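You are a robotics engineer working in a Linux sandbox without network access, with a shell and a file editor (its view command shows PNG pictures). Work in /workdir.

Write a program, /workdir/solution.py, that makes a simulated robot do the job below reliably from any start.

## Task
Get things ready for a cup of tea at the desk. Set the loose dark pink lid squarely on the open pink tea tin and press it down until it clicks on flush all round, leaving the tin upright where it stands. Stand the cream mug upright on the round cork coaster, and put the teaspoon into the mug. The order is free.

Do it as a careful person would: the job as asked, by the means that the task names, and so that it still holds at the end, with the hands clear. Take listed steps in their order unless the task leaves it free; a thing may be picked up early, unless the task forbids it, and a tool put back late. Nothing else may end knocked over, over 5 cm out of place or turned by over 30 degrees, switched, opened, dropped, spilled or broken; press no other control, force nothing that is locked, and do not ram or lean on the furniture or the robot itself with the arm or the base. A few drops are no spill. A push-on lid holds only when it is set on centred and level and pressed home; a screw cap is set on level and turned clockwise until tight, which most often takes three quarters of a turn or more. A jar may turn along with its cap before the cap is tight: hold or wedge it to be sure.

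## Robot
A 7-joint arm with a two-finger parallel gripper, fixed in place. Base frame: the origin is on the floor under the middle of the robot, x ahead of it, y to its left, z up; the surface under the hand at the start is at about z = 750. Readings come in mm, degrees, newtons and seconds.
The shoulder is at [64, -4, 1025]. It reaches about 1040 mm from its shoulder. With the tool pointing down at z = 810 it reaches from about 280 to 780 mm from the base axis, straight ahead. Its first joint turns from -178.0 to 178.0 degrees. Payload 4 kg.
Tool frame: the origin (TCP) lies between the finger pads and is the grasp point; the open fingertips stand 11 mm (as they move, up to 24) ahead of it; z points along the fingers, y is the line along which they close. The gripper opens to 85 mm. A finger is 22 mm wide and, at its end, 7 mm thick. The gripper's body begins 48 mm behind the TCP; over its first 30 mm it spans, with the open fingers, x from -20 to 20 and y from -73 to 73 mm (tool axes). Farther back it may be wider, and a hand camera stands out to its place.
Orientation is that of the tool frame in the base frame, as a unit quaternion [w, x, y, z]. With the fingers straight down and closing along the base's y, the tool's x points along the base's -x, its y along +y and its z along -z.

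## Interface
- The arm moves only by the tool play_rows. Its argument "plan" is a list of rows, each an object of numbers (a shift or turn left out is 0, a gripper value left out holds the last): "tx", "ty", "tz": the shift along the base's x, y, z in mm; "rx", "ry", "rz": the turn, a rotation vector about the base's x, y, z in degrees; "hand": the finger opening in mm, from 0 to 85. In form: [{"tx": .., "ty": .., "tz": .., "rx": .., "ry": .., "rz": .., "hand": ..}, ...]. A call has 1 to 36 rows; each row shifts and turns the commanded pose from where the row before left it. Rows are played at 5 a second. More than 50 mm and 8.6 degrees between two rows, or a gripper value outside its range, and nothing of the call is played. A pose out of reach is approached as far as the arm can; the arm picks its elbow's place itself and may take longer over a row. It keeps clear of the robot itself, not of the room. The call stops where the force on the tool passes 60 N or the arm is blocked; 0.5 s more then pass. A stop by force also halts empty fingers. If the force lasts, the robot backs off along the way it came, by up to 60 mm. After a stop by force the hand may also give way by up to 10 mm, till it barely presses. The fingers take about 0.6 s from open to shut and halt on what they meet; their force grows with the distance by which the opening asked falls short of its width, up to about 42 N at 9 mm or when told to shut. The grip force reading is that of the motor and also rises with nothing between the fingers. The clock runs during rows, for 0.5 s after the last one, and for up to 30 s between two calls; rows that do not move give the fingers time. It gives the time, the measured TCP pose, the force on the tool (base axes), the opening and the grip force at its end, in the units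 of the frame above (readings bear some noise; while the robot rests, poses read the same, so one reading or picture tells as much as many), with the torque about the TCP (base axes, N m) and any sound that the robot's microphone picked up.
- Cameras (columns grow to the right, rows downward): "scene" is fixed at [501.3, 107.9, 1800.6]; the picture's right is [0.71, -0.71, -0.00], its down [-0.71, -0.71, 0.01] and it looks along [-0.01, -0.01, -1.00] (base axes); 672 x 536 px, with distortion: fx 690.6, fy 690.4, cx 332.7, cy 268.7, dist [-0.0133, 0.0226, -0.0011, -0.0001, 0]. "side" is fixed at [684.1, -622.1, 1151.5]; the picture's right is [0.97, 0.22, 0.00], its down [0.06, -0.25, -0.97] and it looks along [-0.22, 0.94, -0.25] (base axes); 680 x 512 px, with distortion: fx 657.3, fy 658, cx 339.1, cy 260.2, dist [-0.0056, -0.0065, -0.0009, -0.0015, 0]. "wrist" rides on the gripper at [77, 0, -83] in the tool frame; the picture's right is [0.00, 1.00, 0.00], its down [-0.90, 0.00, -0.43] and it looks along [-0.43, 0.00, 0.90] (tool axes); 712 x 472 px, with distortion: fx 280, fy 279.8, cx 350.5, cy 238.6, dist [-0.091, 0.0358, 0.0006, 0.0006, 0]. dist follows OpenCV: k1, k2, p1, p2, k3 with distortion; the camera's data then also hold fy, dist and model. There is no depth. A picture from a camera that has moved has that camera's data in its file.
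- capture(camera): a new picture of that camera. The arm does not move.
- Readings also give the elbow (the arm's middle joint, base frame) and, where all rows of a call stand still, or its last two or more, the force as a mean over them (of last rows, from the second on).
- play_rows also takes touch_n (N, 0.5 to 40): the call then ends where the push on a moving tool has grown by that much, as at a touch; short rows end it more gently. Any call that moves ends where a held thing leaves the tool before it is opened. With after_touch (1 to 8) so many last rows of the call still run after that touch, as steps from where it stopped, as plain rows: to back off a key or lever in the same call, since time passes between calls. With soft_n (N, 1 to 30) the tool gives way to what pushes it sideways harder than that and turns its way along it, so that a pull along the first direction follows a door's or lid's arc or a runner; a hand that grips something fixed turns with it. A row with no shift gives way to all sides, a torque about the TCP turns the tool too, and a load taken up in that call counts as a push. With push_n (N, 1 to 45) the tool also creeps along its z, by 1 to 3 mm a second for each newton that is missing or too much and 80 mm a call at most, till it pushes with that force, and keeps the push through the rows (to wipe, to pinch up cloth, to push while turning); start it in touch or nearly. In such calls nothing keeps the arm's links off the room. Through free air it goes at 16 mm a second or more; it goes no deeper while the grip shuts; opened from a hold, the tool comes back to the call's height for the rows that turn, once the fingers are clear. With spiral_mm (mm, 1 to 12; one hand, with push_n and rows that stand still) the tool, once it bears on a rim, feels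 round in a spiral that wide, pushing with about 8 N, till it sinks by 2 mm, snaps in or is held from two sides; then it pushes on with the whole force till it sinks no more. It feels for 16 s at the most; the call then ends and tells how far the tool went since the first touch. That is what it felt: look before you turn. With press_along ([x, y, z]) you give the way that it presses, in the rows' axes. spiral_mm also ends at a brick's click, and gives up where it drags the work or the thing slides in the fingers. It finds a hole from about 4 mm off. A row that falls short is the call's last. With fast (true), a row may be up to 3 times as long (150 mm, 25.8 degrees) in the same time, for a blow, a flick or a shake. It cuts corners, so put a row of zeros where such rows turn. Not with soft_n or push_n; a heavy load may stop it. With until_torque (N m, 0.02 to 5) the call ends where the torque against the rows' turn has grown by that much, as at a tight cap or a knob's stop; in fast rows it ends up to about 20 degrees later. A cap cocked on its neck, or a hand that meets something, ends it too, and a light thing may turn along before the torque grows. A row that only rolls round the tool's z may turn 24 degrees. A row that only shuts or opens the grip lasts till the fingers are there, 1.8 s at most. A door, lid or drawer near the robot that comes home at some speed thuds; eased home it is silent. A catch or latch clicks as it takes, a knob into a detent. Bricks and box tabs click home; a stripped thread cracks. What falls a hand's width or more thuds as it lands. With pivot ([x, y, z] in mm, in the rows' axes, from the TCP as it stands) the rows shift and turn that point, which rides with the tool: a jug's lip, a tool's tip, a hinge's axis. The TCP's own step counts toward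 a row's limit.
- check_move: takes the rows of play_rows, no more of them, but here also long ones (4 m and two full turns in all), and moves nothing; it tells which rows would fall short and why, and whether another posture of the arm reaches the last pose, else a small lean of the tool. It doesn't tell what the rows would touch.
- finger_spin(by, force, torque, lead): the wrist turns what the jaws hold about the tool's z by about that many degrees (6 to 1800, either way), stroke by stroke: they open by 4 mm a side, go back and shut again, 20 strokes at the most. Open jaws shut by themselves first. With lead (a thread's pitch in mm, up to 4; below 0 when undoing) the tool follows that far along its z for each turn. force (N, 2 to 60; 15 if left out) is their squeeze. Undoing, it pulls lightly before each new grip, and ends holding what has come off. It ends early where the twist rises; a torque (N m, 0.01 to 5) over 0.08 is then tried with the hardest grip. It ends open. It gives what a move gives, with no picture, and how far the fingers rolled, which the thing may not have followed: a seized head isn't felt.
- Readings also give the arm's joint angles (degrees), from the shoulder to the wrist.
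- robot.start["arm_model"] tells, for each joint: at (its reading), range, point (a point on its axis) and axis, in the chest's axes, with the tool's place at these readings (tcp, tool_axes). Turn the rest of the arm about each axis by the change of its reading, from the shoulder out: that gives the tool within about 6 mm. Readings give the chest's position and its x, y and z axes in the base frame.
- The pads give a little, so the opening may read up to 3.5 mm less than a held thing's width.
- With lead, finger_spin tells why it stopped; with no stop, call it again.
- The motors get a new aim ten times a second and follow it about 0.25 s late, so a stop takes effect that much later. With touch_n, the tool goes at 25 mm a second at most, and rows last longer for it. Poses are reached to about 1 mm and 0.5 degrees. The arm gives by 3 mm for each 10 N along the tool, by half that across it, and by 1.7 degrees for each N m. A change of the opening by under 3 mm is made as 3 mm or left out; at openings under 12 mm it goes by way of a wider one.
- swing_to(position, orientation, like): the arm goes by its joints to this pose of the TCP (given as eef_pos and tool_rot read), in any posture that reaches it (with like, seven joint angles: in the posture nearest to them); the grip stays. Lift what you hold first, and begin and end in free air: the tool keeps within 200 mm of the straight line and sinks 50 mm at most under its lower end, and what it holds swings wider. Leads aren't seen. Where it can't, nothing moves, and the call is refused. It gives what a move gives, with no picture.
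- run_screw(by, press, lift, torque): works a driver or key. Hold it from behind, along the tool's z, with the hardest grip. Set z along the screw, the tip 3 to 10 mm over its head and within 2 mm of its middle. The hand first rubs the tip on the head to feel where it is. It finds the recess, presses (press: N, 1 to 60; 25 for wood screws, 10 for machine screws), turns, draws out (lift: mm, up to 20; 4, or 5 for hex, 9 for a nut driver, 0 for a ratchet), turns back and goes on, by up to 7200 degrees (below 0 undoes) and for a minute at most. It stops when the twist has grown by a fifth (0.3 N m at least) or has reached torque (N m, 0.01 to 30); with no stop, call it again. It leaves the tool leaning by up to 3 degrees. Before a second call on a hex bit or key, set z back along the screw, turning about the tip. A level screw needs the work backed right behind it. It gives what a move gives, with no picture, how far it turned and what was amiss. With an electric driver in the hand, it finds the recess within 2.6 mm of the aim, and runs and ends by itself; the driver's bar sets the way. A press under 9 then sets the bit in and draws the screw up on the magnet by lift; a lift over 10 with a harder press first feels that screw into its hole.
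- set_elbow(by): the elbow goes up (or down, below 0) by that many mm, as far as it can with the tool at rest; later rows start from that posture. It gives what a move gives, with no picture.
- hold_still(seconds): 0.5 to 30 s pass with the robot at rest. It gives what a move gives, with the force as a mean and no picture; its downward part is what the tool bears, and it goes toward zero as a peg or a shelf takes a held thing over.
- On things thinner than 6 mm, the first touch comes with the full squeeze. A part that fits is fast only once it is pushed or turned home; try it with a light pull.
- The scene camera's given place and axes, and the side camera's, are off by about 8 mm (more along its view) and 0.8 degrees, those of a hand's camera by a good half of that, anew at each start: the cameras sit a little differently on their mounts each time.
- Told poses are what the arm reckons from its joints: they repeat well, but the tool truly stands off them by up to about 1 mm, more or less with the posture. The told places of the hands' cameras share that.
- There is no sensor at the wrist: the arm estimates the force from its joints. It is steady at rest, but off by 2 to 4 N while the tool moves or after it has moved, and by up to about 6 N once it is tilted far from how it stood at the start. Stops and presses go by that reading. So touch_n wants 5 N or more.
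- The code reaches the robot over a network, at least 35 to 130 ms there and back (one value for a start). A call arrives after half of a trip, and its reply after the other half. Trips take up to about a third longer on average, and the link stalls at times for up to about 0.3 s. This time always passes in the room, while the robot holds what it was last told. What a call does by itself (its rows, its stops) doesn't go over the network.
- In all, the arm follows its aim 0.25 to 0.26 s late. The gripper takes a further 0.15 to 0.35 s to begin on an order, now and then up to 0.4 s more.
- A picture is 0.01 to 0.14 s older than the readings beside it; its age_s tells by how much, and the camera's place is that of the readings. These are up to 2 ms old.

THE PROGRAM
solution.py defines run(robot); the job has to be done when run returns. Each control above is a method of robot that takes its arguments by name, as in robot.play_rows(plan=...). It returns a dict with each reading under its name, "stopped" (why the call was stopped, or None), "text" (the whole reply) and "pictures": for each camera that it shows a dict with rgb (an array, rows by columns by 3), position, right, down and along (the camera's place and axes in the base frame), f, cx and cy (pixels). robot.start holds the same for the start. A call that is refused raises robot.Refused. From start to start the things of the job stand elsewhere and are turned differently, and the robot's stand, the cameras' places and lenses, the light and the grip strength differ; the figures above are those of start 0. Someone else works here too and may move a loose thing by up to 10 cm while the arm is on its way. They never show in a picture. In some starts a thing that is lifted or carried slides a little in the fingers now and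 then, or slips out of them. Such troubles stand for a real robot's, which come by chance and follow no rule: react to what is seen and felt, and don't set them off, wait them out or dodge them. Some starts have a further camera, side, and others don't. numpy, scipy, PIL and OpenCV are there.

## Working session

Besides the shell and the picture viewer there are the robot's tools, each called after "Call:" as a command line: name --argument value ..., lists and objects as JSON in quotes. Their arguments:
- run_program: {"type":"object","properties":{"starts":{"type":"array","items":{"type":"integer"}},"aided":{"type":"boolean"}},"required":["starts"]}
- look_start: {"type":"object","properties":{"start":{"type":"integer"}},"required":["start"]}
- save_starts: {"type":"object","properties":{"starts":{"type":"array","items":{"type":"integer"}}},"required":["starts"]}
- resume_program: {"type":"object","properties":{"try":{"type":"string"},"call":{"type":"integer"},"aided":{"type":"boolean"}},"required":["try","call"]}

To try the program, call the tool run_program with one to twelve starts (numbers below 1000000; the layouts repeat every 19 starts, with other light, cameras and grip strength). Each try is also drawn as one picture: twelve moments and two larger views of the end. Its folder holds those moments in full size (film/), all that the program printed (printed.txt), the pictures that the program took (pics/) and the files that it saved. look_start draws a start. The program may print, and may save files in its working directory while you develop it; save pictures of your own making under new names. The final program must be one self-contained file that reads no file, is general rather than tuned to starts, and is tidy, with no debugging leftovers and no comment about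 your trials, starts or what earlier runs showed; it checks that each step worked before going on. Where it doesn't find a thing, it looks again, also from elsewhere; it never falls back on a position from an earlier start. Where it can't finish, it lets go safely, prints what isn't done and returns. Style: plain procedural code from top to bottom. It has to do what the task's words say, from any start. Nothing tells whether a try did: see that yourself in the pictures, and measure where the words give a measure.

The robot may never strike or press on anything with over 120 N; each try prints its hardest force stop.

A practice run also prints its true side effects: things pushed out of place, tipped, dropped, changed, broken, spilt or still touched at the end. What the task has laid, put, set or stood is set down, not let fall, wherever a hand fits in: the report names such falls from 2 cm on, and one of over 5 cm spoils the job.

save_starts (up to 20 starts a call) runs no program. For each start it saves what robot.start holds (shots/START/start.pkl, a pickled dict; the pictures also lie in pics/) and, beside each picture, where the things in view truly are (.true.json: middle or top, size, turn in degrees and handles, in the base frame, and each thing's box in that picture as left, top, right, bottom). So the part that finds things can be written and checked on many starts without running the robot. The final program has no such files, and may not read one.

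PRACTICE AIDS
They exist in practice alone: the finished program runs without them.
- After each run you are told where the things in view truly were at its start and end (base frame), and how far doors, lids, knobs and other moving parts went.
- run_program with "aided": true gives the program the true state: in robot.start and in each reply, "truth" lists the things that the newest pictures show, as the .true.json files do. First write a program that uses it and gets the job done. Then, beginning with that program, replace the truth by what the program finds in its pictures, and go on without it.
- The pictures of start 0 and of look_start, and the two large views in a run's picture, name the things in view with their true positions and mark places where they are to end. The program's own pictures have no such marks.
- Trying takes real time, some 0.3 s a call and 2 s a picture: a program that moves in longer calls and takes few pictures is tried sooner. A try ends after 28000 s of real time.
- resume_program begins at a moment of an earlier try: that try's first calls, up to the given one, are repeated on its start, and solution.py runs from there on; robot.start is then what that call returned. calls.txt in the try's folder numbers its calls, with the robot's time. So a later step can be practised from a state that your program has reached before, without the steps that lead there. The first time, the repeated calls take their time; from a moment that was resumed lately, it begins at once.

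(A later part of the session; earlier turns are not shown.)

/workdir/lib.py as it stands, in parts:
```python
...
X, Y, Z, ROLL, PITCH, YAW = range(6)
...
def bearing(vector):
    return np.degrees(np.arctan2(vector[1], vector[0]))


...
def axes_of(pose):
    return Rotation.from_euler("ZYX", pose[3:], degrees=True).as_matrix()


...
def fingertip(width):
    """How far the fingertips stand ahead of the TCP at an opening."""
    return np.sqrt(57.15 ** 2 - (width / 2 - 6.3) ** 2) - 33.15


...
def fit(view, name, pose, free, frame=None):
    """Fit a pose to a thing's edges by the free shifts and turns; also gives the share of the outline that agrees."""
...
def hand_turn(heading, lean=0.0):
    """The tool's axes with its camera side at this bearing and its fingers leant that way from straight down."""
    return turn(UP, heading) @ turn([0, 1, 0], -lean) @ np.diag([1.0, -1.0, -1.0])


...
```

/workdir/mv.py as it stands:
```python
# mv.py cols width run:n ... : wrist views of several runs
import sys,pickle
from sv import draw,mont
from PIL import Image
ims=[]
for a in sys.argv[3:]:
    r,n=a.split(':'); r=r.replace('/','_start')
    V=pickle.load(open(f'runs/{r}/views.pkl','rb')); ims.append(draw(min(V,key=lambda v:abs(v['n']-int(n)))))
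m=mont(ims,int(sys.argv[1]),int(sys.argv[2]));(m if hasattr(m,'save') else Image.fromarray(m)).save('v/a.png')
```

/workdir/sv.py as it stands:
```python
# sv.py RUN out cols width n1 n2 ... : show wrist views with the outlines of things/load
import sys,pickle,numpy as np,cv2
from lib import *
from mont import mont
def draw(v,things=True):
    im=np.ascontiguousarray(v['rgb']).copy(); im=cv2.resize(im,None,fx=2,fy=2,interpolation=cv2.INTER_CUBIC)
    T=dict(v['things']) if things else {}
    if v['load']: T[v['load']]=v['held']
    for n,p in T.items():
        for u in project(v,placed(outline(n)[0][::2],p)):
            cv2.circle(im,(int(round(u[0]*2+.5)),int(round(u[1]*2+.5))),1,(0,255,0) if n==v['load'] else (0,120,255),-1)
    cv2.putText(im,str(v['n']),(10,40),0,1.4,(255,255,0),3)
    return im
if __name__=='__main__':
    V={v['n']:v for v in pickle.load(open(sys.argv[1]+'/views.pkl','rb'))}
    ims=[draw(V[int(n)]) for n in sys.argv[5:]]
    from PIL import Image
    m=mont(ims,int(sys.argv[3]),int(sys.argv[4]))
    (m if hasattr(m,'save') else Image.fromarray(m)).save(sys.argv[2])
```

Call:
run_program --starts '[100,101,102,103,104,105,106,107,108,109,110,111]'

```text
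start 100: the program ran to its end; ended at 246 s after 151 calls; force stops 0; side effects: none; picture: runs/024_start100/film.png
truly, at the start (base frame, mm): tea tin middle [469.0, 425.0, 806.0], turned -174.0 degrees; mug middle [732.0, 73.0, 797.0], turned 10.0 degrees; coaster middle [452.0, 255.0, 753.0], turned 145.0 degrees; teaspoon middle [147.0, 651.0, 757.0], turned 168.0 degrees; lid middle [346.0, 488.0, 759.0], turned -45.0 degrees; wide desk drawer key middle [445.0, 213.0, 685.0], turned to -0.0 degrees (shut 0.0, open 90.0); memory stick middle [536.0, 518.0, 754.0], turned 25.0 degrees
truly, at the end (base frame, mm): tea tin middle [472.0, 426.0, 806.0], turned -175.0 degrees; mug middle [451.0, 274.0, 803.0], turned 99.0 degrees; coaster middle [452.0, 255.0, 753.0], turned 145.0 degrees; teaspoon middle [445.0, 270.0, 824.0], turned -58.0 degrees; lid middle [472.0, 426.0, 857.0], turned -174.0 degrees; wide desk drawer key middle [445.0, 213.0, 685.0], turned to -0.0 degrees (shut 0.0, open 90.0); memory stick middle [536.0, 518.0, 754.0], turned 25.0 degrees; mouse battery cover middle [630.0, 484.0, 777.0], turned -37.0 degrees; pen middle [693.0, 410.0, 755.0], turned 35.0 degrees; mouse middle [643.0, 502.0, 759.0], turned -37.0 degrees; left mouse button middle [647.0, 531.0, 775.0], slid to -0.0 (shut 0.0, open 1.0)
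truly, parts that move: wide desk drawer key turns from 0 (shut) to 90 (open) degrees: -0 at the start, -0 to -0 on the way, -0 at the end; small desk drawer key turns from 0 (shut) to 90 (open) degrees: -0 at the start, -0 to -0 on the way, -0 at the end; small desk drawer slides from 0 (shut) to 340 (open) mm: 0 at the start, 0 to 0 on the way, 0 at the end; notebook cover turns from 0 (shut) to 170 (open) degrees: -0 at the start, -0 to -0 on the way, -0 at the end; right mouse button slides from 0 (shut) to 1 (open) mm: -0 at the start, -0 to -0 on the way, -0 at the end; scroll wheel turns from 0 (shut) to 360 (open) degrees: 0 at the start, 0 to 0 on the way, 0 at the end; left mouse button slides from 0 (shut) to 1 (open) mm: -0 at the start, -0 to -0 on the way, -0 at the end; wide desk drawer slides from 0 (shut) to 340 (open) mm: 0 at the start, 0 to 0 on the way, 0 at the end
Setback: the mug did not come to rest on the coaster
All is ready for tea.

start 101: the program ran to its end; ended at 231 s after 154 calls; force stops 0; side effects: none; picture: runs/024_start101/film.png
truly, at the start (base frame, mm): tea tin middle [490.0, 272.0, 806.0], turned -163.0 degrees; mug middle [902.0, -70.0, 797.0], turned 25.0 degrees; coaster middle [583.0, 380.0, 753.0], turned -123.0 degrees; teaspoon middle [304.0, 453.0, 757.0], turned 32.0 degrees; lid middle [452.0, 453.0, 759.0], turned -45.0 degrees; wide desk drawer key middle [551.0, 178.0, 685.0], turned to -0.0 degrees (shut 0.0, open 90.0)
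truly, at the end (base frame, mm): tea tin middle [492.0, 273.0, 806.0], turned -163.0 degrees; mug middle [574.0, 391.0, 803.0], turned 128.0 degrees; coaster middle [583.0, 380.0, 753.0], turned -123.0 degrees; teaspoon middle [599.0, 364.0, 825.0], turned 138.0 degrees; lid middle [492.0, 273.0, 857.0], turned -73.0 degrees; memory stick middle [642.0, 482.0, 754.0], turned 25.0 degrees; mouse battery cover middle [736.0, 449.0, 777.0], turned -37.0 degrees; eraser middle [635.0, 557.0, 755.0], turned -37.0 degrees; mouse middle [749.0, 467.0, 759.0], turned -37.0 degrees; left mouse button middle [753.0, 496.0, 775.0], slid to -0.0 (shut 0.0, open 1.0); scroll wheel middle [766.0, 489.0, 773.0], turned to 0.0 degrees (shut 0.0, open 360.0); right mouse button middle [776.0, 479.0, 775.0], slid to -0.0 (shut 0.0, open 1.0); pen middle [799.0, 375.0, 755.0], turned 35.0 degrees; wide desk drawer key middle [551.0, 178.0, 685.0], turned to -0.0 degrees (shut 0.0, open 90.0); notebook cover middle [920.0, 311.0, 767.0], turned to -0.0 degrees (shut 0.0, open 170.0); leather notebook middle [918.0, 312.0, 758.0], turned -49.0 degrees
truly, parts that move: wide desk drawer key turns from 0 (shut) to 90 (open) degrees: -0 at the start, -0 to -0 on the way, -0 at the end; small desk drawer slides from 0 (shut) to 340 (open) mm: 0 at the start, 0 to 0 on the way, 0 at the end; small desk drawer key turns from 0 (shut) to 90 (open) degrees: -0 at the start, -0 to -0 on the way, -0 at the end; notebook cover turns from 0 (shut) to 170 (open) degrees: -0 at the start, -0 to -0 on the way, -0 at the end; right mouse button slides from 0 (shut) to 1 (open) mm: -0 at the start, -0 to -0 on the way, -0 at the end; scroll wheel turns from 0 (shut) to 360 (open) degrees: 0 at the start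, 0 to 0 on the way, 0 at the end; left mouse button slides from 0 (shut) to 1 (open) mm: -0 at the start, -0 to -0 on the way, -0 at the end; wide desk drawer slides from 0 (shut) to 340 (open) mm: 0 at the start, 0 to 0 on the way, 0 at the end
Setback: the mug is no longer where it was
All is ready for tea.

start 102: the program ran to its end; ended at 254 s after 161 calls; force stops 0; side effects: none; picture: runs/024_start102/film.png
truly, at the start (base frame, mm): tea tin middle [514.0, 335.0, 806.0], turned -138.0 degrees; mug middle [839.0, 22.0, 797.0], turned 171.0 degrees; coaster middle [666.0, 222.0, 753.0], turned -146.0 degrees; teaspoon middle [378.0, 516.0, 757.0], turned -120.0 degrees
truly, at the end (base frame, mm): tea tin middle [516.0, 335.0, 806.0], turned -138.0 degrees; mug middle [660.0, 206.0, 803.0], turned -115.0 degrees; coaster middle [666.0, 222.0, 753.0], turned -146.0 degrees; teaspoon middle [676.0, 236.0, 824.0], turned -118.0 degrees; lid middle [516.0, 335.0, 857.0], turned -139.0 degrees; pen middle [764.0, 340.0, 755.0], turned 35.0 degrees; mouse battery cover middle [700.0, 414.0, 777.0], turned -37.0 degrees; wide desk drawer key middle [516.0, 142.0, 685.0], turned to -0.0 degrees (shut 0.0, open 90.0); memory stick middle [607.0, 447.0, 754.0], turned 25.0 degrees; mouse middle [714.0, 432.0, 759.0], turned -37.0 degrees; right mouse button middle [740.0, 443.0, 775.0], slid to -0.0 (shut 0.0, open 1.0); left mouse button middle [718.0, 460.0, 775.0], slid to -0.0 (shut 0.0, open 1.0); scroll wheel middle [731.0, 454.0, 773.0], turned to 0.0 degrees (shut 0.0, open 360.0); notebook cover middle [884.0, 276.0, 767.0], turned to -0.0 degrees (shut 0.0, open 170.0); leather notebook middle [883.0, 277.0, 758.0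], turned -49.0 degrees; eraser middle [600.0, 522.0, 755.0], turned -37.0 degrees
truly, parts that move: small desk drawer key turns from 0 (shut) to 90 (open) degrees: -0 at the start, -0 to -0 on the way, -0 at the end; wide desk drawer key turns from 0 (shut) to 90 (open) degrees: -0 at the start, -0 to -0 on the way, -0 at the end; small desk drawer slides from 0 (shut) to 340 (open) mm: 0 at the start, 0 to 0 on the way, 0 at the end; notebook cover turns from 0 (shut) to 170 (open) degrees: -0 at the start, -0 to -0 on the way, -0 at the end; right mouse button slides from 0 (shut) to 1 (open) mm: -0 at the start, -0 to -0 on the way, -0 at the end; scroll wheel turns from 0 (shut) to 360 (open) degrees: 0 at the start, 0 to 0 on the way, 0 at the end; left mouse button slides from 0 (shut) to 1 (open) mm: -0 at the start, -0 to -0 on the way, -0 at the end; wide desk drawer slides from 0 (shut) to 340 (open) mm: 0 at the start, 0 to 0 on the way, 0 at the end
All is ready for tea.

start 103: the program ran to its end; ended at 204 s after 133 calls; force stops 0; side effects: none; picture: runs/024_start103/film.png
truly, at the start (base frame, mm): tea tin middle [443.0, 360.0, 806.0], turned 129.0 degrees; mug middle [745.0, 40.0, 797.0], turned 97.0 degrees; coaster middle [587.0, 238.0, 753.0], turned -149.0 degrees; teaspoon middle [305.0, 445.0, 757.0], turned -23.0 degrees
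truly, at the end (base frame, mm): tea tin middle [445.0, 360.0, 806.0], turned 129.0 degrees; mug middle [575.0, 225.0, 803.0], turned -131.0 degrees; coaster middle [587.0, 238.0, 753.0], turned -149.0 degrees; teaspoon middle [584.0, 256.0, 825.0], turned -80.0 degrees; lid middle [445.0, 360.0, 857.0], turned 129.0 degrees; wide desk drawer key middle [516.0, 213.0, 685.0], turned to -0.0 degrees (shut 0.0, open 90.0); pen middle [764.0, 410.0, 755.0], turned 35.0 degrees; mouse battery cover middle [701.0, 484.0, 777.0], turned -37.0 degrees; memory stick middle [607.0, 517.0, 754.0], turned 25.0 degrees; mouse middle [714.0, 502.0, 759.0], turned -37.0 degrees; right mouse button middle [741.0, 514.0, 775.0], slid to -0.0 (shut 0.0, open 1.0); left mouse button middle [718.0, 531.0, 775.0], slid to -0.0 (shut 0.0, open 1.0); scroll wheel middle [731.0, 524.0, 773.0], turned to 0.0 degrees (shut 0.0, open 360.0); notebook cover middle [884.0, 346.0, 767.0], turned to -0.0 degrees (shut 0.0, open 170.0); leather notebook middle [883.0, 347.0, 758.0], turned -49.0 degrees; eraser middle [600.0, 593.0, 755.0], turned -37.0 degrees
truly, parts that move: small desk drawer key turns from 0 (shut) to 90 (open) degrees: -0 at the start, -0 to -0 on the way, -0 at the end; small desk drawer slides from 0 (shut) to 340 (open) mm: 0 at the start, 0 to 0 on the way, 0 at the end; wide desk drawer key turns from 0 (shut) to 90 (open) degrees: -0 at the start, -0 to -0 on the way, -0 at the end; notebook cover turns from 0 (shut) to 170 (open) degrees: -0 at the start, -0 to -0 on the way, -0 at the end; right mouse button slides from 0 (shut) to 1 (open) mm: -0 at the start, -0 to -0 on the way, -0 at the end; left mouse button slides from 0 (shut) to 1 (open) mm: -0 at the start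, -0 to -0 on the way, -0 at the end; scroll wheel turns from 0 (shut) to 360 (open) degrees: 0 at the start, 0 to 0 on the way, 0 at the end; wide desk drawer slides from 0 (shut) to 340 (open) mm: 0 at the start, 0 to 0 on the way, 0 at the end
All is ready for tea.

start 104: the program ran to its end; ended at 210 s after 131 calls; force stops 0; side effects: none; picture: runs/024_start104/film.png
truly, at the start (base frame, mm): tea tin middle [417.0, 276.0, 806.0], turned 106.0 degrees; mug middle [822.0, -127.0, 797.0], turned 170.0 degrees; coaster middle [641.0, 225.0, 753.0], turned -88.0 degrees; teaspoon middle [444.0, 594.0, 757.0], turned -29.0 degrees
truly, at the end (base frame, mm): tea tin middle [419.0, 276.0, 806.0], turned 106.0 degrees; mug middle [636.0, 211.0, 803.0], turned -115.0 degrees; coaster middle [641.0, 225.0, 753.0], turned -88.0 degrees; teaspoon middle [642.0, 246.0, 825.0], turned -90.0 degrees; lid middle [419.0, 276.0, 857.0], turned -74.0 degrees; pen middle [728.0, 375.0, 755.0], turned 35.0 degrees; wide desk drawer key middle [480.0, 178.0, 685.0], turned to -0.0 degrees (shut 0.0, open 90.0); mouse battery cover middle [665.0, 449.0, 777.0], turned -37.0 degrees; notebook cover middle [849.0, 311.0, 767.0], turned to -0.0 degrees (shut 0.0, open 170.0); leather notebook middle [848.0, 312.0, 758.0], turned -49.0 degrees; mouse middle [679.0, 467.0, 759.0], turned -37.0 degrees; memory stick middle [572.0, 482.0, 754.0], turned 25.0 degrees; right mouse button middle [705.0, 479.0, 775.0], slid to -0.0 (shut 0.0, open 1.0); scroll wheel middle [696.0, 489.0, 773.0], turned to 0.0 degrees (shut 0.0, open 360.0); left mouse button middle [683.0, 496.0, 775.0], slid to -0.0 (shut 0.0, open 1.0); eraser middle [565.0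, 557.0, 755.0], turned -37.0 degrees
truly, parts that move: small desk drawer key turns from 0 (shut) to 90 (open) degrees: -0 at the start, -0 to -0 on the way, -0 at the end; small desk drawer slides from 0 (shut) to 340 (open) mm: 0 at the start, 0 to 0 on the way, 0 at the end; wide desk drawer key turns from 0 (shut) to 90 (open) degrees: -0 at the start, -0 to -0 on the way, -0 at the end; notebook cover turns from 0 (shut) to 170 (open) degrees: -0 at the start, -0 to -0 on the way, -0 at the end; right mouse button slides from 0 (shut) to 1 (open) mm: -0 at the start, -0 to -0 on the way, -0 at the end; scroll wheel turns from 0 (shut) to 360 (open) degrees: 0 at the start, 0 to 0 on the way, 0 at the end; left mouse button slides from 0 (shut) to 1 (open) mm: -0 at the start, -0 to -0 on the way, -0 at the end; wide desk drawer slides from 0 (shut) to 340 (open) mm: 0 at the start, 0 to 0 on the way, 0 at the end
All is ready for tea.

start 105: the program ran to its end; ended at 249 s after 152 calls; force stops 0; side effects: none; picture: runs/024_start105/film.png
truly, at the start (base frame, mm): tea tin middle [454.0, 331.0, 806.0], turned 64.0 degrees; mug middle [889.0, 37.0, 797.0], turned -35.0 degrees; coaster middle [620.0, 84.0, 753.0], turned 126.0 degrees; teaspoon middle [138.0, 561.0, 757.0], turned -19.0 degrees; lid middle [382.0, 453.0, 759.0], turned -45.0 degrees
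truly, at the end (base frame, mm): tea tin middle [456.0, 330.0, 806.0], turned 63.0 degrees; mug middle [618.0, 66.0, 803.0], turned -96.0 degrees; coaster middle [620.0, 84.0, 753.0], turned 126.0 degrees; teaspoon middle [622.0, 66.0, 825.0], turned 101.0 degrees; lid middle [456.0, 330.0, 857.0], turned 64.0 degrees; wide desk drawer key middle [480.0, 178.0, 685.0], turned to -0.0 degrees (shut 0.0, open 90.0); pen middle [728.0, 375.0, 755.0], turned 35.0 degrees; small desk drawer middle [796.0, 75.0, 638.0], slid to 0.0 (shut 0.0, open 340.0); notebook cover middle [849.0, 311.0, 767.0], turned to -0.0 degrees (shut 0.0, open 170.0); small desk drawer key middle [792.0, -134.0, 685.0], turned to -0.0 degrees (shut 0.0, open 90.0); leather notebook middle [848.0, 312.0, 758.0], turned -49.0 degrees; mouse battery cover middle [665.0, 449.0, 777.0], turned -37.0 degrees
truly, parts that move: small desk drawer key turns from 0 (shut) to 90 (open) degrees: -0 at the start, -0 to -0 on the way, -0 at the end; small desk drawer slides from 0 (shut) to 340 (open) mm: 0 at the start, 0 to 0 on the way, 0 at the end; wide desk drawer key turns from 0 (shut) to 90 (open) degrees: -0 at the start, -0 to -0 on the way, -0 at the end; notebook cover turns from 0 (shut) to 170 (open) degrees: -0 at the start, -0 to -0 on the way, -0 at the end; right mouse button slides from 0 (shut) to 1 (open) mm: -0 at the start, -0 to -0 on the way, -0 at the end; scroll wheel turns from 0 (shut) to 360 (open) degrees: 0 at the start, 0 to 0 on the way, 0 at the end; left mouse button slides from 0 (shut) to 1 (open) mm: -0 at the start, -0 to -0 on the way, -0 at the end; wide desk drawer slides from 0 (shut) to 340 (open) mm: 0 at the start, 0 to 0 on the way, 0 at the end
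Setback: the lid slipped out of the fingers
All is ready for tea.

start 106: the program ran to its end; ended at 221 s after 153 calls; force stops 0; side effects: none; picture: runs/024_start106/film.png
truly, at the start (base frame, mm): tea tin middle [557.0, 359.0, 806.0], turned 117.0 degrees; mug middle [790.0, -58.0, 797.0], turned -35.0 degrees; coaster middle [554.0, 172.0, 753.0], turned -7.0 degrees; teaspoon middle [421.0, 554.0, 757.0], turned 41.0 degrees; lid middle [417.0, 417.0, 759.0], turned -45.0 degrees; memory stick middle [607.0, 447.0, 754.0], turned 25.0 degrees
truly, at the end (base frame, mm): tea tin middle [558.0, 360.0, 806.0], turned 117.0 degrees; mug middle [565.0, 187.0, 803.0], turned 53.0 degrees; coaster middle [554.0, 172.0, 753.0], turned -7.0 degrees; teaspoon middle [551.0, 190.0, 825.0], turned -79.0 degrees; lid middle [558.0, 360.0, 857.0], turned -153.0 degrees; wide desk drawer key middle [516.0, 142.0, 685.0], turned to -0.0 degrees (shut 0.0, open 90.0); memory stick middle [607.0, 447.0, 754.0], turned 25.0 degrees; pen middle [764.0, 339.0, 755.0], turned 35.0 degrees; mouse battery cover middle [701.0, 413.0, 777.0], turned -37.0 degrees; mouse middle [714.0, 431.0, 759.0], turned -37.0 degrees; right mouse button middle [741.0, 443.0, 775.0], slid to -0.0 (shut 0.0, open 1.0); left mouse button middle [718.0, 460.0, 775.0], slid to -0.0 (shut 0.0, open 1.0); scroll wheel middle [731.0, 454.0, 773.0], turned to 0.0 degrees (shut 0.0, open 360.0); eraser middle [600.0, 522.0, 755.0], turned -37.0 degrees
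truly, parts that move: small desk drawer key turns from 0 (shut) to 90 (open) degrees: -0 at the start, -0 to -0 on the way, -0 at the end; wide desk drawer key turns from 0 (shut) to 90 (open) degrees: -0 at the start, -0 to -0 on the way, -0 at the end; small desk drawer slides from 0 (shut) to 340 (open) mm: 0 at the start, 0 to 0 on the way, 0 at the end; notebook cover turns from 0 (shut) to 170 (open) degrees: -0 at the start, -0 to -0 on the way, -0 at the end; right mouse button slides from 0 (shut) to 1 (open) mm: -0 at the start, -0 to -0 on the way, -0 at the end; scroll wheel turns from 0 (shut) to 360 (open) degrees: 0 at the start, 0 to 0 on the way, 0 at the end; left mouse button slides from 0 (shut) to 1 (open) mm: -0 at the start, -0 to -0 on the way, -0 at the end; wide desk drawer slides from 0 (shut) to 340 (open) mm: 0 at the start, 0 to 0 on the way, 0 at the end
Setback: the mug is no longer where it was
All is ready for tea.

start 107: the program ran to its end; ended at 213 s after 131 calls; force stops 0; side effects: none; picture: runs/024_start107/film.png
truly, at the start (base frame, mm): tea tin middle [553.0, 364.0, 806.0], turned -77.0 degrees; mug middle [803.0, -34.0, 797.0], turned -19.0 degrees; coaster middle [601.0, 187.0, 753.0], turned -103.0 degrees; teaspoon middle [198.0, 712.0, 757.0], turned 97.0 degrees
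truly, at the end (base frame, mm): tea tin middle [554.0, 365.0, 806.0], turned -77.0 degrees; mug middle [614.0, 200.0, 803.0], turned 47.0 degrees; coaster middle [601.0, 187.0, 753.0], turned -103.0 degrees; teaspoon middle [599.0, 204.0, 824.0], turned -82.0 degrees; lid middle [554.0, 365.0, 857.0], turned 13.0 degrees; wide desk drawer key middle [516.0, 213.0, 685.0], turned to -0.0 degrees (shut 0.0, open 90.0); pen middle [764.0, 410.0, 755.0], turned 35.0 degrees; mouse battery cover middle [700.0, 484.0, 777.0], turned -37.0 degrees; memory stick middle [607.0, 518.0, 754.0], turned 25.0 degrees; notebook cover middle [884.0, 346.0, 767.0], turned to -0.0 degrees (shut 0.0, open 170.0); mouse middle [714.0, 502.0, 759.0], turned -37.0 degrees; leather notebook middle [883.0, 348.0, 758.0], turned -49.0 degrees; right mouse button middle [740.0, 514.0, 775.0], slid to -0.0 (shut 0.0, open 1.0)
truly, parts that move: small desk drawer key turns from 0 (shut) to 90 (open) degrees: -0 at the start, -0 to -0 on the way, -0 at the end; small desk drawer slides from 0 (shut) to 340 (open) mm: 0 at the start, 0 to 0 on the way, 0 at the end; wide desk drawer key turns from 0 (shut) to 90 (open) degrees: -0 at the start, -0 to -0 on the way, -0 at the end; notebook cover turns from 0 (shut) to 170 (open) degrees: -0 at the start, -0 to -0 on the way, -0 at the end; right mouse button slides from 0 (shut) to 1 (open) mm: -0 at the start, -0 to -0 on the way, -0 at the end; left mouse button slides from 0 (shut) to 1 (open) mm: -0 at the start, -0 to -0 on the way, -0 at the end; scroll wheel turns from 0 (shut) to 360 (open) degrees: 0 at the start, 0 to 0 on the way, 0 at the end; wide desk drawer slides from 0 (shut) to 340 (open) mm: 0 at the start, 0 to 0 on the way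, 0 at the end
All is ready for tea.

start 108: the program ran to its end; ended at 227 s after 143 calls; force stops 0; side effects: none; picture: runs/024_start108/film.png
truly, at the start (base frame, mm): tea tin middle [405.0, 350.0, 806.0], turned 126.0 degrees; mug middle [682.0, 68.0, 797.0], turned 133.0 degrees; coaster middle [516.0, 217.0, 753.0], turned -88.0 degrees; teaspoon middle [235.0, 638.0, 757.0], turned -60.0 degrees
truly, at the end (base frame, mm): tea tin middle [406.0, 350.0, 806.0], turned 126.0 degrees; mug middle [502.0, 207.0, 803.0], turned -144.0 degrees; coaster middle [516.0, 217.0, 753.0], turned -88.0 degrees; teaspoon middle [511.0, 237.0, 826.0], turned -79.0 degrees; lid middle [406.0, 350.0, 857.0], turned 126.0 degrees; wide desk drawer key middle [445.0, 213.0, 685.0], turned to -0.0 degrees (shut 0.0, open 90.0); pen middle [693.0, 410.0, 755.0], turned 35.0 degrees; mouse battery cover middle [630.0, 484.0, 777.0], turned -37.0 degrees; memory stick middle [536.0, 518.0, 754.0], turned 25.0 degrees; mouse middle [643.0, 502.0, 759.0], turned -37.0 degrees; right mouse button middle [670.0, 514.0, 775.0], slid to -0.0 (shut 0.0, open 1.0); notebook cover middle [814.0, 346.0, 767.0], turned to -0.0 degrees (shut 0.0, open 170.0); left mouse button middle [647.0, 531.0, 775.0], slid to -0.0 (shut 0.0, open 1.0); scroll wheel middle [660.0, 525.0, 773.0], turned to 0.0 degrees (shut 0.0, open 360.0); leather notebook middle [812.0, 348.0, 758.0], turned -49.0 degrees
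truly, parts that move: small desk drawer key turns from 0 (shut) to 90 (open) degrees: -0 at the start, -0 to -0 on the way, -0 at the end; small desk drawer slides from 0 (shut) to 340 (open) mm: 0 at the start, 0 to 0 on the way, 0 at the end; notebook cover turns from 0 (shut) to 170 (open) degrees: -0 at the start, -0 to -0 on the way, -0 at the end; wide desk drawer key turns from 0 (shut) to 90 (open) degrees: -0 at the start, -0 to -0 on the way, -0 at the end; right mouse button slides from 0 (shut) to 1 (open) mm: -0 at the start, -0 to -0 on the way, -0 at the end; scroll wheel turns from 0 (shut) to 360 (open) degrees: 0 at the start, 0 to 0 on the way, 0 at the end; left mouse button slides from 0 (shut) to 1 (open) mm: -0 at the start, -0 to -0 on the way, -0 at the end; wide desk drawer slides from 0 (shut) to 340 (open) mm: 0 at the start, 0 to 0 on the way, 0 at the end
All is ready for tea.

start 109: the program ran to its end; ended at 325 s after 191 calls; force stops 0; side effects: none; picture: runs/024_start109/film.png
truly, at the start (base frame, mm): tea tin middle [421.0, 311.0, 806.0], turned -145.0 degrees; mug middle [779.0, 119.0, 797.0], turned -85.0 degrees; coaster middle [585.0, 340.0, 753.0], turned -172.0 degrees; teaspoon middle [484.0, 592.0, 757.0], turned -166.0 degrees; wide desk drawer key middle [551.0, 178.0, 685.0], turned to -0.0 degrees (shut 0.0, open 90.0); lid middle [452.0, 453.0, 759.0], turned -45.0 degrees
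truly, at the end (base frame, mm): tea tin middle [422.0, 312.0, 806.0], turned -145.0 degrees; mug middle [600.0, 330.0, 803.0], turned -36.0 degrees; coaster middle [585.0, 340.0, 753.0], turned -172.0 degrees; teaspoon middle [718.0, 527.0, 757.0], turned -153.0 degrees; left mouse button middle [754.0, 495.0, 775.0], slid to -0.0 (shut 0.0, open 1.0); mouse battery cover middle [736.0, 449.0, 777.0], turned -37.0 degrees; scroll wheel middle [766.0, 489.0, 773.0], turned to 0.0 degrees (shut 0.0, open 360.0); right mouse button middle [776.0, 479.0, 775.0], slid to -0.0 (shut 0.0, open 1.0); mouse middle [750.0, 467.0, 759.0], turned -37.0 degrees; memory stick middle [642.0, 482.0, 754.0], turned 25.0 degrees; eraser middle [635.0, 557.0, 755.0], turned -37.0 degrees; pen middle [799.0, 375.0, 755.0], turned 35.0 degrees; lid middle [422.0, 312.0, 857.0], turned -55.0 degrees; pencil middle [1019.0, 534.0, 826.0], turned 128.0 degrees; notebook cover middle [920.0, 311.0, 767.0], turned to -0.0 degrees (shut 0.0, open 170.0); pencil middle [1045.0, 513.0, 826.0], turned -52.0 degrees
truly, parts that move: wide desk drawer key turns from 0 (shut) to 90 (open) degrees: -0 at the start, -0 to -0 on the way, -0 at the end; small desk drawer slides from 0 (shut) to 340 (open) mm: 0 at the start, 0 to 0 on the way, 0 at the end; small desk drawer key turns from 0 (shut) to 90 (open) degrees: -0 at the start, -0 to -0 on the way, -0 at the end; notebook cover turns from 0 (shut) to 170 (open) degrees: -0 at the start, -0 to -0 on the way, -0 at the end; right mouse button slides from 0 (shut) to 1 (open) mm: -0 at the start, -0 to -0 on the way, -0 at the end; scroll wheel turns from 0 (shut) to 360 (open) degrees: 0 at the start, 0 to 0 on the way, 0 at the end; left mouse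 button slides from 0 (shut) to 1 (open) mm: -0 at the start, -0 to 0.5 on the way, -0 at the end; wide desk drawer slides from 0 (shut) to 340 (open) mm: 0 at the start, 0 to 0 on the way, 0 at the end
Setback: the spoon slipped out of the fingers
Setback: there is no free place to lay the spoon
Setback: there is no free place to lay the spoon
Setback: there is no free place to lay the spoon
Setback: there is no free place to lay the spoon
Setback: there is no free place to lay the spoon
Not done: the spoon in the mug.

start 110: the program ran to its end; ended at 296 s after 191 calls; force stops 0; side effects: none; picture: runs/024_start110/film.png
truly, at the start (base frame, mm): tea tin middle [561.0, 248.0, 806.0], turned -62.0 degrees; mug middle [822.0, -3.0, 797.0], turned 55.0 degrees; coaster middle [467.0, 166.0, 753.0], turned 151.0 degrees; teaspoon middle [77.0, 565.0, 757.0], turned 49.0 degrees; lid middle [311.0, 453.0, 759.0], turned -45.0 degrees
truly, at the end (base frame, mm): tea tin middle [562.0, 249.0, 806.0], turned -62.0 degrees; mug middle [455.0, 182.0, 803.0], turned 130.0 degrees; coaster middle [467.0, 166.0, 753.0], turned 151.0 degrees; teaspoon middle [460.0, 184.0, 824.0], turned -70.0 degrees; lid middle [562.0, 249.0, 857.0], turned 27.0 degrees; wide desk drawer key middle [410.0, 178.0, 685.0], turned to -0.0 degrees (shut 0.0, open 90.0); pen middle [657.0, 375.0, 755.0], turned 35.0 degrees; memory stick middle [501.0, 482.0, 754.0], turned 25.0 degrees; mouse battery cover middle [594.0, 449.0, 777.0], turned -37.0 degrees
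truly, parts that move: small desk drawer key turns from 0 (shut) to 90 (open) degrees: -0 at the start, -0 to -0 on the way, -0 at the end; small desk drawer slides from 0 (shut) to 340 (open) mm: 0 at the start, 0 to 0 on the way, 0 at the end; notebook cover turns from 0 (shut) to 170 (open) degrees: -0 at the start, -0 to -0 on the way, -0 at the end; wide desk drawer key turns from 0 (shut) to 90 (open) degrees: -0 at the start, -0 to -0 on the way, -0 at the end; right mouse button slides from 0 (shut) to 1 (open) mm: -0 at the start, -0 to -0 on the way, -0 at the end; scroll wheel turns from 0 (shut) to 360 (open) degrees: 0 at the start, 0 to 0 on the way, 0 at the end; left mouse button slides from 0 (shut) to 1 (open) mm: -0 at the start, -0 to -0 on the way, -0 at the end; wide desk drawer slides from 0 (shut) to 340 (open) mm: 0 at the start, 0 to 0 on the way, 0 at the end
Setback: the lid slipped out of the fingers
Setback: the spoon slipped out of the fingers
Setback: the spoon slipped out of the fingers
All is ready for tea.

start 111: the program ran to its end; ended at 235 s after 144 calls; force stops 0; side effects: none; picture: runs/024_start111/film.png
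truly, at the start (base frame, mm): tea tin middle [397.0, 342.0, 806.0], turned -79.0 degrees; mug middle [883.0, -48.0, 797.0], turned -37.0 degrees; coaster middle [723.0, 65.0, 753.0], turned -56.0 degrees; teaspoon middle [486.0, 568.0, 757.0], turned 129.0 degrees; lid middle [417.0, 488.0, 759.0], turned -45.0 degrees
truly, at the end (base frame, mm): tea tin middle [398.0, 341.0, 806.0], turned -79.0 degrees; mug middle [717.0, 48.0, 803.0], turned -112.0 degrees; coaster middle [723.0, 65.0, 753.0], turned -56.0 degrees; teaspoon middle [726.0, 82.0, 825.0], turned -99.0 degrees; wide desk drawer key middle [516.0, 213.0, 685.0], turned to -0.0 degrees (shut 0.0, open 90.0); small desk drawer middle [831.0, 111.0, 638.0], slid to 0.0 (shut 0.0, open 340.0); notebook cover middle [884.0, 346.0, 767.0], turned to -0.0 degrees (shut 0.0, open 170.0); lid middle [398.0, 341.0, 857.0], turned -79.0 degrees; leather notebook middle [883.0, 348.0, 758.0], turned -49.0 degrees; pen middle [764.0, 410.0, 755.0], turned 35.0 degrees; phone middle [1032.0, 170.0, 754.0], turned -51.0 degrees
truly, parts that move: small desk drawer slides from 0 (shut) to 340 (open) mm: 0 at the start, 0 to 0 on the way, 0 at the end; wide desk drawer key turns from 0 (shut) to 90 (open) degrees: -0 at the start, -0 to -0 on the way, -0 at the end; small desk drawer key turns from 0 (shut) to 90 (open) degrees: -0 at the start, -0 to -0 on the way, -0 at the end; notebook cover turns from 0 (shut) to 170 (open) degrees: -0 at the start, -0 to -0 on the way, -0 at the end; right mouse button slides from 0 (shut) to 1 (open) mm: -0 at the start, -0 to -0 on the way, -0 at the end; left mouse button slides from 0 (shut) to 1 (open) mm: -0 at the start, -0 to -0 on the way, -0 at the end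; scroll wheel turns from 0 (shut) to 360 (open) degrees: 0 at the start, 0 to 0 on the way, 0 at the end; wide desk drawer slides from 0 (shut) to 340 (open) mm: 0 at the start, 0 to 0 on the way, 0 at the end
Setback: the spoon is no longer where it was
All is ready for tea.
```

```bash
cd /workdir; f(){ grep -v -E "fit |search|look pic|handle_b" runs/024_start$1/log.txt | grep -B$3 -A$4 -m$5 "$2" | sed -E 's/ J \[[^]]*\]//' | cut -c1-125; }; f 109 "spoon slipped" 26 1 1; echo; f 100 "come to rest" 7 6 1; echo; f 110 "spoon slipped" 6 0 2
```

```text
#117 play 1  [477.9, 591.0, 819.6] F [1.0, 0.0, -0.3] w 22.5
#119 play 2  [480.3, 591.9, 799.7] F [0.3, 0.0, 1.0] w 22.5
#120 play 4 {'touch_n': 8} [480.1, 590.6, 780.4] F [-1.4, 0.0, 0.2] w 22.5
#121 play 9 {'touch_n': 6} [479.8, 591.0, 775.3] F [1.3, 0.8, 0.2] w 22.5 stopped in row 9: the force on the tool changed by 
#122 play 2  [479.8, 591.1, 775.5] F [-0.1, 0.5, -0.8] w 6.3
    set_hold spoon [ 0.4  0.2 25.8] [-10.1  -0.    0.3]
#123 play 4  [479.1, 591.1, 814.8] F [1.2, -1.8, -1.6] w 6.3
#124 play 6  [449.4, 561.7, 816.1] F [-0.4, 1.6, 0.3] w 6.3
#125 play 7 {'touch_n': 8} [449.2, 561.7, 780.5] F [0.3, 0.6, -0.3] w 6.3
#126 play 9 {'touch_n': 6} [449.5, 562.6, 775.5] F [0.8, -0.5, 0.1] w 6.3 stopped in row 9: the force on the tool changed by 
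#127 play 2  [449.3, 561.3, 775.7] F [-0.4, -0.2, -1.5] w 16.0
#128 play 5  [449.2, 561.6, 840.9] F [-0.4, 0.5, 0.5] w 16.0
#129 play 2  [448.8, 561.7, 840.6] F [2.0, 0.5, -0.7] w 85.3
#130 play 21  [428.3, 527.2, 924.4] F [-1.2, -0.7, -4.3] w 85.3
#131 play 1  [428.3, 527.2, 924.2] F [-1.1, -0.8, -4.3] w 85.3
#133 play 2  [428.3, 527.2, 924.3] F [-1.1, -0.9, -4.3] w 22.5
#134 play 22  [482.2, 572.7, 819.4] F [-2.7, 0.5, -0.8] w 22.5
#135 play 1  [482.5, 572.5, 819.8] F [-2.7, 0.6, -0.6] w 22.5
#137 play 3  [483.9, 570.6, 799.0] F [0.8, -0.1, 0.7] w 22.5
#138 play 4 {'touch_n': 8} [484.0, 571.6, 782.1] F [-0.4, -0.8, -0.8] w 22.5
#139 play 10 {'touch_n': 6} [484.7, 570.5, 774.8] F [-0.5, 0.3, 1.5] w 22.5 stopped in row 9: the force on the tool changed b
#140 play 2  [483.5, 570.9, 774.9] F [0.8, 0.6, 1.6] w 8.4
    set_hold spoon [33.7  0.1 22.1] [-5.  -0.   0.1]
#141 play 4  [484.2, 570.9, 814.2] F [0.3, 2.5, -1.3] w 8.4
#142 play 29  [533.2, 445.3, 913.7] F [0.0, 0.5, 0.1] w 0.0 heard: click, thud stopped in row 29: the held thing left the too
#143 play 3  [533.2, 445.3, 913.8] F [-0.1, 0.6, 0.1] w 0.0
!!! SETBACK the spoon slipped out of the fingers
#144 play 2  [533.2, 445.3, 913.8] F [-0.2, 0.6, 0.1] w 16.0

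#82 play 1  [580.7, 156.6, 846.8] F [1.2, -1.1, -3.7] w 78.5
    set_hold mug [-34.1   0.9  87.7] [15.  -0.   5.1]
#84 play 14  [453.6, 263.5, 865.0] F [0.8, -0.7, -1.4] w 78.5
#85 play 1  [453.7, 263.5, 865.2] F [0.9, -0.7, -1.5] w 78.5
    set_hold mug [-35.3   0.6  89.1] [15.  -0.   5.1]
#87 play 2 {'touch_n': 8} [453.1, 264.8, 857.3] F [0.5, -0.9, -1.0] w 78.5
#88 play 13 {'touch_n': 6} [454.0, 264.2, 841.7] F [0.5, 1.4, -2.1] w 78.5
!!! SETBACK the mug did not come to rest on the coaster
#89 play 27  [723.6, 69.9, 865.0] F [-0.5, 0.7, -2.4] w 78.5
#90 play 3 {'touch_n': 8} [724.0, 69.8, 850.6] F [0.2, 0.4, -2.8] w 78.5
#91 play 9 {'touch_n': 6} [723.8, 70.1, 839.0] F [0.1, 0.2, -3.2] w 78.5
#92 play 2  [723.9, 70.1, 840.0] F [-0.6, 0.5, -1.0] w 85.1
#93 play 5  [724.0, 69.4, 904.7] F [0.6, 0.5, -1.4] w 85.1
#94 play 4  [668.2, 63.7, 924.1] F [0.9, 0.0, -1.0] w 85.1

#127 play 4 {'touch_n': 8} [53.5, 538.4, 780.8] F [-0.2, -0.1, 0.0] w 21.6
#128 play 9 {'touch_n': 6} [53.0, 539.0, 774.9] F [-0.7, -1.7, 1.0] w 21.6 stopped in row 9: the force on the tool changed by
#129 play 2  [53.0, 539.2, 775.2] F [-0.2, -1.6, 1.1] w 8.8
    set_hold spoon [33.4  1.2 28.2] [ 5.   0.  -0.2]
#130 play 4  [53.2, 537.3, 814.5] F [-1.5, -1.7, -1.9] w 0.0 stopped in row 4: the held thing left the tool; the commanded po
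#131 play 3  [53.2, 537.3, 814.5] F [-1.5, -1.7, -1.9] w 0.0
!!! SETBACK the spoon slipped out of the fingers
--
#147 play 9 {'touch_n': 6} [43.9, 529.1, 774.9] F [1.8, 0.3, 0.6] w 22.0 stopped in row 8: the force on the tool changed by a
#148 play 2  [43.9, 529.1, 775.1] F [0.5, -0.1, 0.3] w 8.8
    set_hold spoon [33.6  0.7 28.1] [ 5.   0.1 -0.3]
#149 play 4  [44.5, 528.3, 814.1] F [-1.0, -1.6, -1.6] w 8.8
#150 play 32  [319.5, 353.5, 888.5] F [-0.3, 0.4, -0.6] w 0.0 heard: thud stopped in row 23: the held thing left the tool; th
#151 play 3  [319.5, 353.5, 888.5] F [-0.2, 0.4, -0.6] w 0.0
!!! SETBACK the spoon slipped out of the fingers
```

```bash
cd /workdir && python3 - <<'E'
import pickle
print([(v['n'],v['load']) for v in pickle.load(open('/workdir/runs/024_start109/views.pkl','rb'))][18:])
E
```

```text
[(81, None), (84, None), (87, None), (95, 'mug'), (98, 'mug'), (105, None), (108, None), (111, None), (114, None), (118, None), (132, None), (136, None), (149, None), (152, None), (155, None), (160, None), (163, None), (168, None), (171, None), (176, None), (179, None), (184, None), (187, None)]
```

```bash
cd /workdir && grep -E "set_hold mug" runs/024_start100/log.txt; grep -A29 -m1 "look pic 83" runs/024_start100/log.txt | grep "mug floor" | sed -E 's/ d \[[^]]*\]//' | awk '{print $4,$5,$6,$7,$NF}' | sort -k5 -r | head -8; python3 mv.py 3 440 024/100:83 024/100:86 024/109:155; for s in 021_start37 024_start110; do grep -A40 "spoon slipped" runs/$s/log.txt | grep -E "SETBACK|search spoon" | cut -c1-70; done
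```

```text
    set_hold mug [-19.7  -0.9  75. ] [15.  -0.   5.1]
    set_hold mug [-34.1   0.9  87.7] [15.  -0.   5.1]
    set_hold mug [-35.3   0.6  89.1] [15.  -0.   5.1]
    set_hold mug [-21.    0.4  74.8] [15.2 -0.2  8.3]
    set_hold mug [-24.    0.7  77.1] [15.2 -0.2  8.3]
    set_hold mug [-24.6   0.2  78. ] [15.2 -0.2  8.3]
[580. 146.1 753.3 86.3 0.58
[580.5 153.1 765.2 86.3 0.56
[580.5 152.7 764.6 86.3 0.55
[579.7 146.3 753.4 86.3 0.48
[581.9 164.9 784.7 86.3 0.47
[579.7 146.2 753.2 86.3 0.47
[579.7 146. 752.9 86.3 0.47
[579.6 146.1 752.9 86.3 0.47
!!! SETBACK the spoon slipped out of the fingers
    search spoon 0.64 [358.8 319.4 104. ] 0.40 [387.3 224.9 120. ]
    search spoon 0.57 [358.1 322.5 104. ] 0.37 [391.1 223.5 124. ]
!!! SETBACK the spoon slipped out of the fingers
    search spoon 0.49 [539.4 272.4 100. ] 0.41 [570.9 209.4 292. ]
    search spoon 0.55 [539.4 270.9 100. ] 0.40 [575.4 212.4 284. ]
!!! SETBACK the spoon slipped out of the fingers
    search spoon 0.70 [ 65.9 558.1  48. ] 0.33 [ 79.4 457.6 300. ]
!!! SETBACK the spoon slipped out of the fingers
    search spoon 0.79 [323.6 383.3  28. ] 0.31 [247.1 327.8 220. ]
    search spoon 0.77 [325.6 383.9  28. ] 0.36 [160.6 382.4 300. ]
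```

View /workdir/v/a.png

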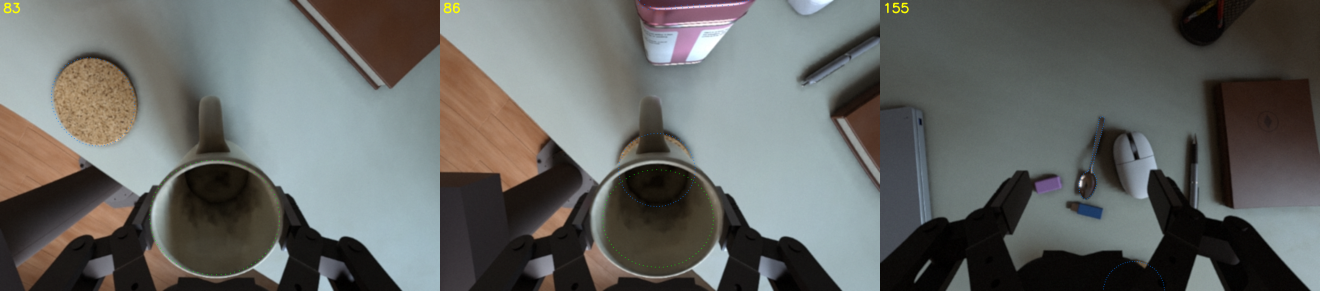

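```bash
cd /workdir && cat > t60.py <<'E'
import os,sys,glob,pickle; os.environ['OMP_NUM_THREADS']='1'
from lib import *
np.set_printoptions(precision=0,suppress=True,linewidth=200)
for r in sorted(glob.glob('runs/017_*')+glob.glob('runs/020_start2[68]')+glob.glob('runs/024_*')):
    V=pickle.load(open(r+'/views.pkl','rb')); prev=None
    for v in V:
        if v['load']=='mug' and prev!='mug':
            e=v['held']; p,a,w=v['hand']; pinch=(p+a[:,2]*(fingertip(w)-5),a); out=[]
            for shape,free in (('mug',[X,Y,Z]),('mug',[X,Y,Z,PITCH]),('mug floor',[X,Y,Z])):
                q,s=max((fit(v,shape,e-[0,0,sag,0,0,0],free,pinch) for sag in (0,6,12)),key=lambda t:t[1])
                d=(q[:3]-e[:3])@hand_turn(bearing(a[:,0])); 
                out+=['%5.1f %4.1f %5.1f'%tuple(d),'%4.1f'%(Rotation.from_matrix(axes_of(q)@axes_of(e).T).as_rotvec(degrees=True)@a[:,1]) if len(free)>3 else '','%.2f |'%s]
            print(r[5:8],r[14:],*out)
        prev=v['load']
E
python3 t60.py
```

```text
017 10  -0.5 -2.4   3.3  0.65 |  25.8 -0.7 -11.9 17.1 0.66 |  -1.0 -0.6   1.7  0.90 |
017 11   0.2 -0.5   0.5  0.89 |   0.5 -0.4   1.3  0.0 0.92 |  -0.1  0.7   1.5  0.72 |
017 12   0.4  1.1   1.5  0.58 |  18.4  0.7  -5.8 12.5 0.74 |  -0.1  1.3   1.6  0.99 |
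017 13   0.8 -0.6  -0.5  0.88 |   0.6 -0.6  -0.5 -0.1 0.88 |   1.4 -0.3  -0.6  0.60 |
017 14  -1.7 -0.1   2.0  0.74 |   5.6 -0.1   0.5  4.4 0.70 |   1.6 -0.2   1.5  0.83 |
017 15   0.0  1.1   1.2  0.80 |  -5.9  2.0   3.5 -3.4 0.90 |   0.3  0.4   1.2  0.78 |
017 16  -2.3  0.8  -0.1  0.75 |  13.2  1.0  -6.2  9.5 0.76 |  -0.8 -0.4   1.0  1.00 |
017 17  -1.5 -1.0   1.4  0.77 |  -4.4 -0.9   2.1 -2.0 0.81 |  -0.7  0.2   0.6  0.82 |
017 18   0.5 -0.6  -0.4  0.78 |   9.4  0.1  -1.0  5.3 0.67 |   0.4 -0.7   0.3  0.78 |
020 26  -0.4 -0.3   0.7  0.75 |  -6.5  1.9   4.8 -3.3 0.75 |  -1.3 -0.3   1.0  0.91 |
020 26   0.3  0.9   1.1  0.60 |   1.4  0.9   0.8  0.6 0.57 |  -7.3  1.4  25.3  0.33 |
020 26   0.1  1.5   0.8  0.58 |   2.3  1.5  -0.1  1.3 0.61 |  -9.8 -2.8  26.2  0.44 |
020 26  -0.1 -0.2   0.0  0.65 |   1.5 -0.3  -0.3  0.9 0.67 |  -1.3 -0.2   1.0  0.69 |
020 28   2.5  0.9   5.9  0.47 | -24.0  0.1   6.8 -18.4 0.64 |   6.2  3.2  -3.9  0.42 |
024 100  -0.2  1.3   0.8  0.80 | -13.1  2.2   1.9 -7.1 0.79 | -10.6  1.8  16.0  0.58 |
024 100  -0.3  0.4   1.1  0.80 |  -2.3  0.5   2.0 -1.0 0.79 |  -2.3  0.3   3.0  0.59 |
024 101   0.0  0.4   4.2  0.88 |  -1.9  0.4   4.0 -1.3 0.91 |   1.1  0.5   6.1  0.99 |
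024 102  -2.5  3.6   7.7  0.83 |   9.9 -0.6  -2.7  7.3 0.77 |  -0.8 -0.5   1.1  1.00 |
024 103  -1.1  0.6  -0.5  0.81 |   4.6  0.3  -1.7  3.6 0.82 |   0.1  0.4   0.6  0.81 |
024 104  -0.1  0.4   4.7  0.75 |   7.1  0.4   2.2  4.6 0.82 |   3.9  0.4   4.9  1.00 |
024 105  -0.2 -0.6   2.7  0.70 |  10.0 -0.9   0.7  7.7 0.79 |  -1.2 -0.5   3.9  1.00 |
024 106  -2.0 -1.0   1.6  0.63 |  16.6 -0.2  -6.1 11.4 0.78 |  -0.8 -0.2   0.9  1.00 |
024 107  -0.2  0.2  -0.0  0.78 |   4.0  0.5   0.4  2.5 0.79 |  -1.5  0.5   1.7  0.74 |
024 108   5.2  0.9  -5.9  0.48 | -30.1  1.8  -6.6 -25.1 0.59 |   4.4 -1.7   8.7  0.44 |
024 109  -0.6 -0.6   3.1  0.70 |  19.7 -0.5  -3.2 13.8 0.70 |   2.1 -0.7   6.0  1.00 |
024 110   1.1  0.5  -0.8  0.76 |   0.4  0.4  -0.7 -0.4 0.76 |   0.5 -0.1   0.6  1.00 |
024 111  -2.4 -0.5   0.8  0.73 |   9.9 -0.5  -3.8  7.7 0.81 |  -0.5 -0.7   0.9  1.00 |
```

```bash
cd /workdir && grep -v -E "fit mug floor|search|handle_b" runs/024_start108/log.txt | grep -B2 -A34 -m1 "set_hold mug" | sed -E 's/ J \[[^]]*\]//; s/ d \[[^]]*\]//' | awk '!/fit /|| NR%4==0' | cut -c1-110; n=$(grep -A60 -m1 "set_hold mug" runs/024_start108/log.txt | grep -m1 "look pic" | awk '{print $3}'); python3 mv.py 2 600 024/108:$n 024/109:155
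```

```text
#90 play 5 {'touch_n': 6} [692.3, 53.2, 826.6] F [-0.5, -1.4, 0.0] w 85.3
#91 play 2  [692.3, 53.7, 828.2] F [-0.8, 0.6, 3.8] w 79.1
    set_hold mug [-20.2   0.2  75.5] [ 15.2  -0.4 143.2]
#92 play 2  [692.5, 53.7, 845.9] F [0.7, 0.0, -3.2] w 79.1
#93 play 15  [644.6, 117.9, 853.0] F [1.5, 0.6, 5.4] w 79.7
#94 play 1  [644.6, 117.9, 853.0] F [1.6, 0.6, 5.4] w 79.7
    look pic 95
    fit coaster [516.6 214.9 750.    0.    0.    0. ] 1.00
    set_hold mug [-19.4  -0.2 101. ] [ 15.2  -0.4 143.2]
#96 play 15  [514.3, 207.1, 869.7] F [-1.1, -1.5, -3.4] w 79.7
#97 play 1  [514.6, 207.0, 869.7] F [-1.2, -1.5, -3.4] w 79.7
    look pic 98
    set_hold mug [-19.   -0.1 100.9] [ 15.2  -0.4 143.2]
#99 play 2 {'touch_n': 8} [514.8, 208.6, 864.2] F [1.2, -1.1, -3.1] w 79.7
#100 play 13 {'touch_n': 6} [514.9, 208.0, 858.9] F [0.0, -2.0, -0.6] w 79.7 stopped in row 8: the force on th
#101 play 2  [514.9, 207.9, 859.0] F [0.2, -1.8, 1.6] w 85.3
#102 play 5  [514.9, 207.4, 924.5] F [1.4, -0.8, -1.2] w 85.3
#103 play 10  [467.9, 193.8, 923.2] F [0.0, 0.0, -1.6] w 85.3
#104 play 1  [468.1, 193.7, 923.4] F [0.0, 0.1, -1.6] w 85.3
    look pic 105
    fit mug [516.4 215.7 756.5   0.    0.    0. ] 0.99
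#106 play 4  [515.6, 93.9, 923.0] F [-1.4, 0.5, 0.6] w 85.3
#107 play 1  [515.3, 94.4, 923.2] F [-1.2, 0.7, 0.4] w 85.3
    look pic 108
#109 play 22  [210.3, 584.9, 922.2] F [0.7, -2.8, 0.0] w 85.3
#110 play 1  [210.8, 584.6, 922.5] F [0.9, -2.9, 0.1] w 85.3
    look pic 111
    fit spoon [234.6 636.1 754.9 -59.9   0.    0. ] 0.96
```

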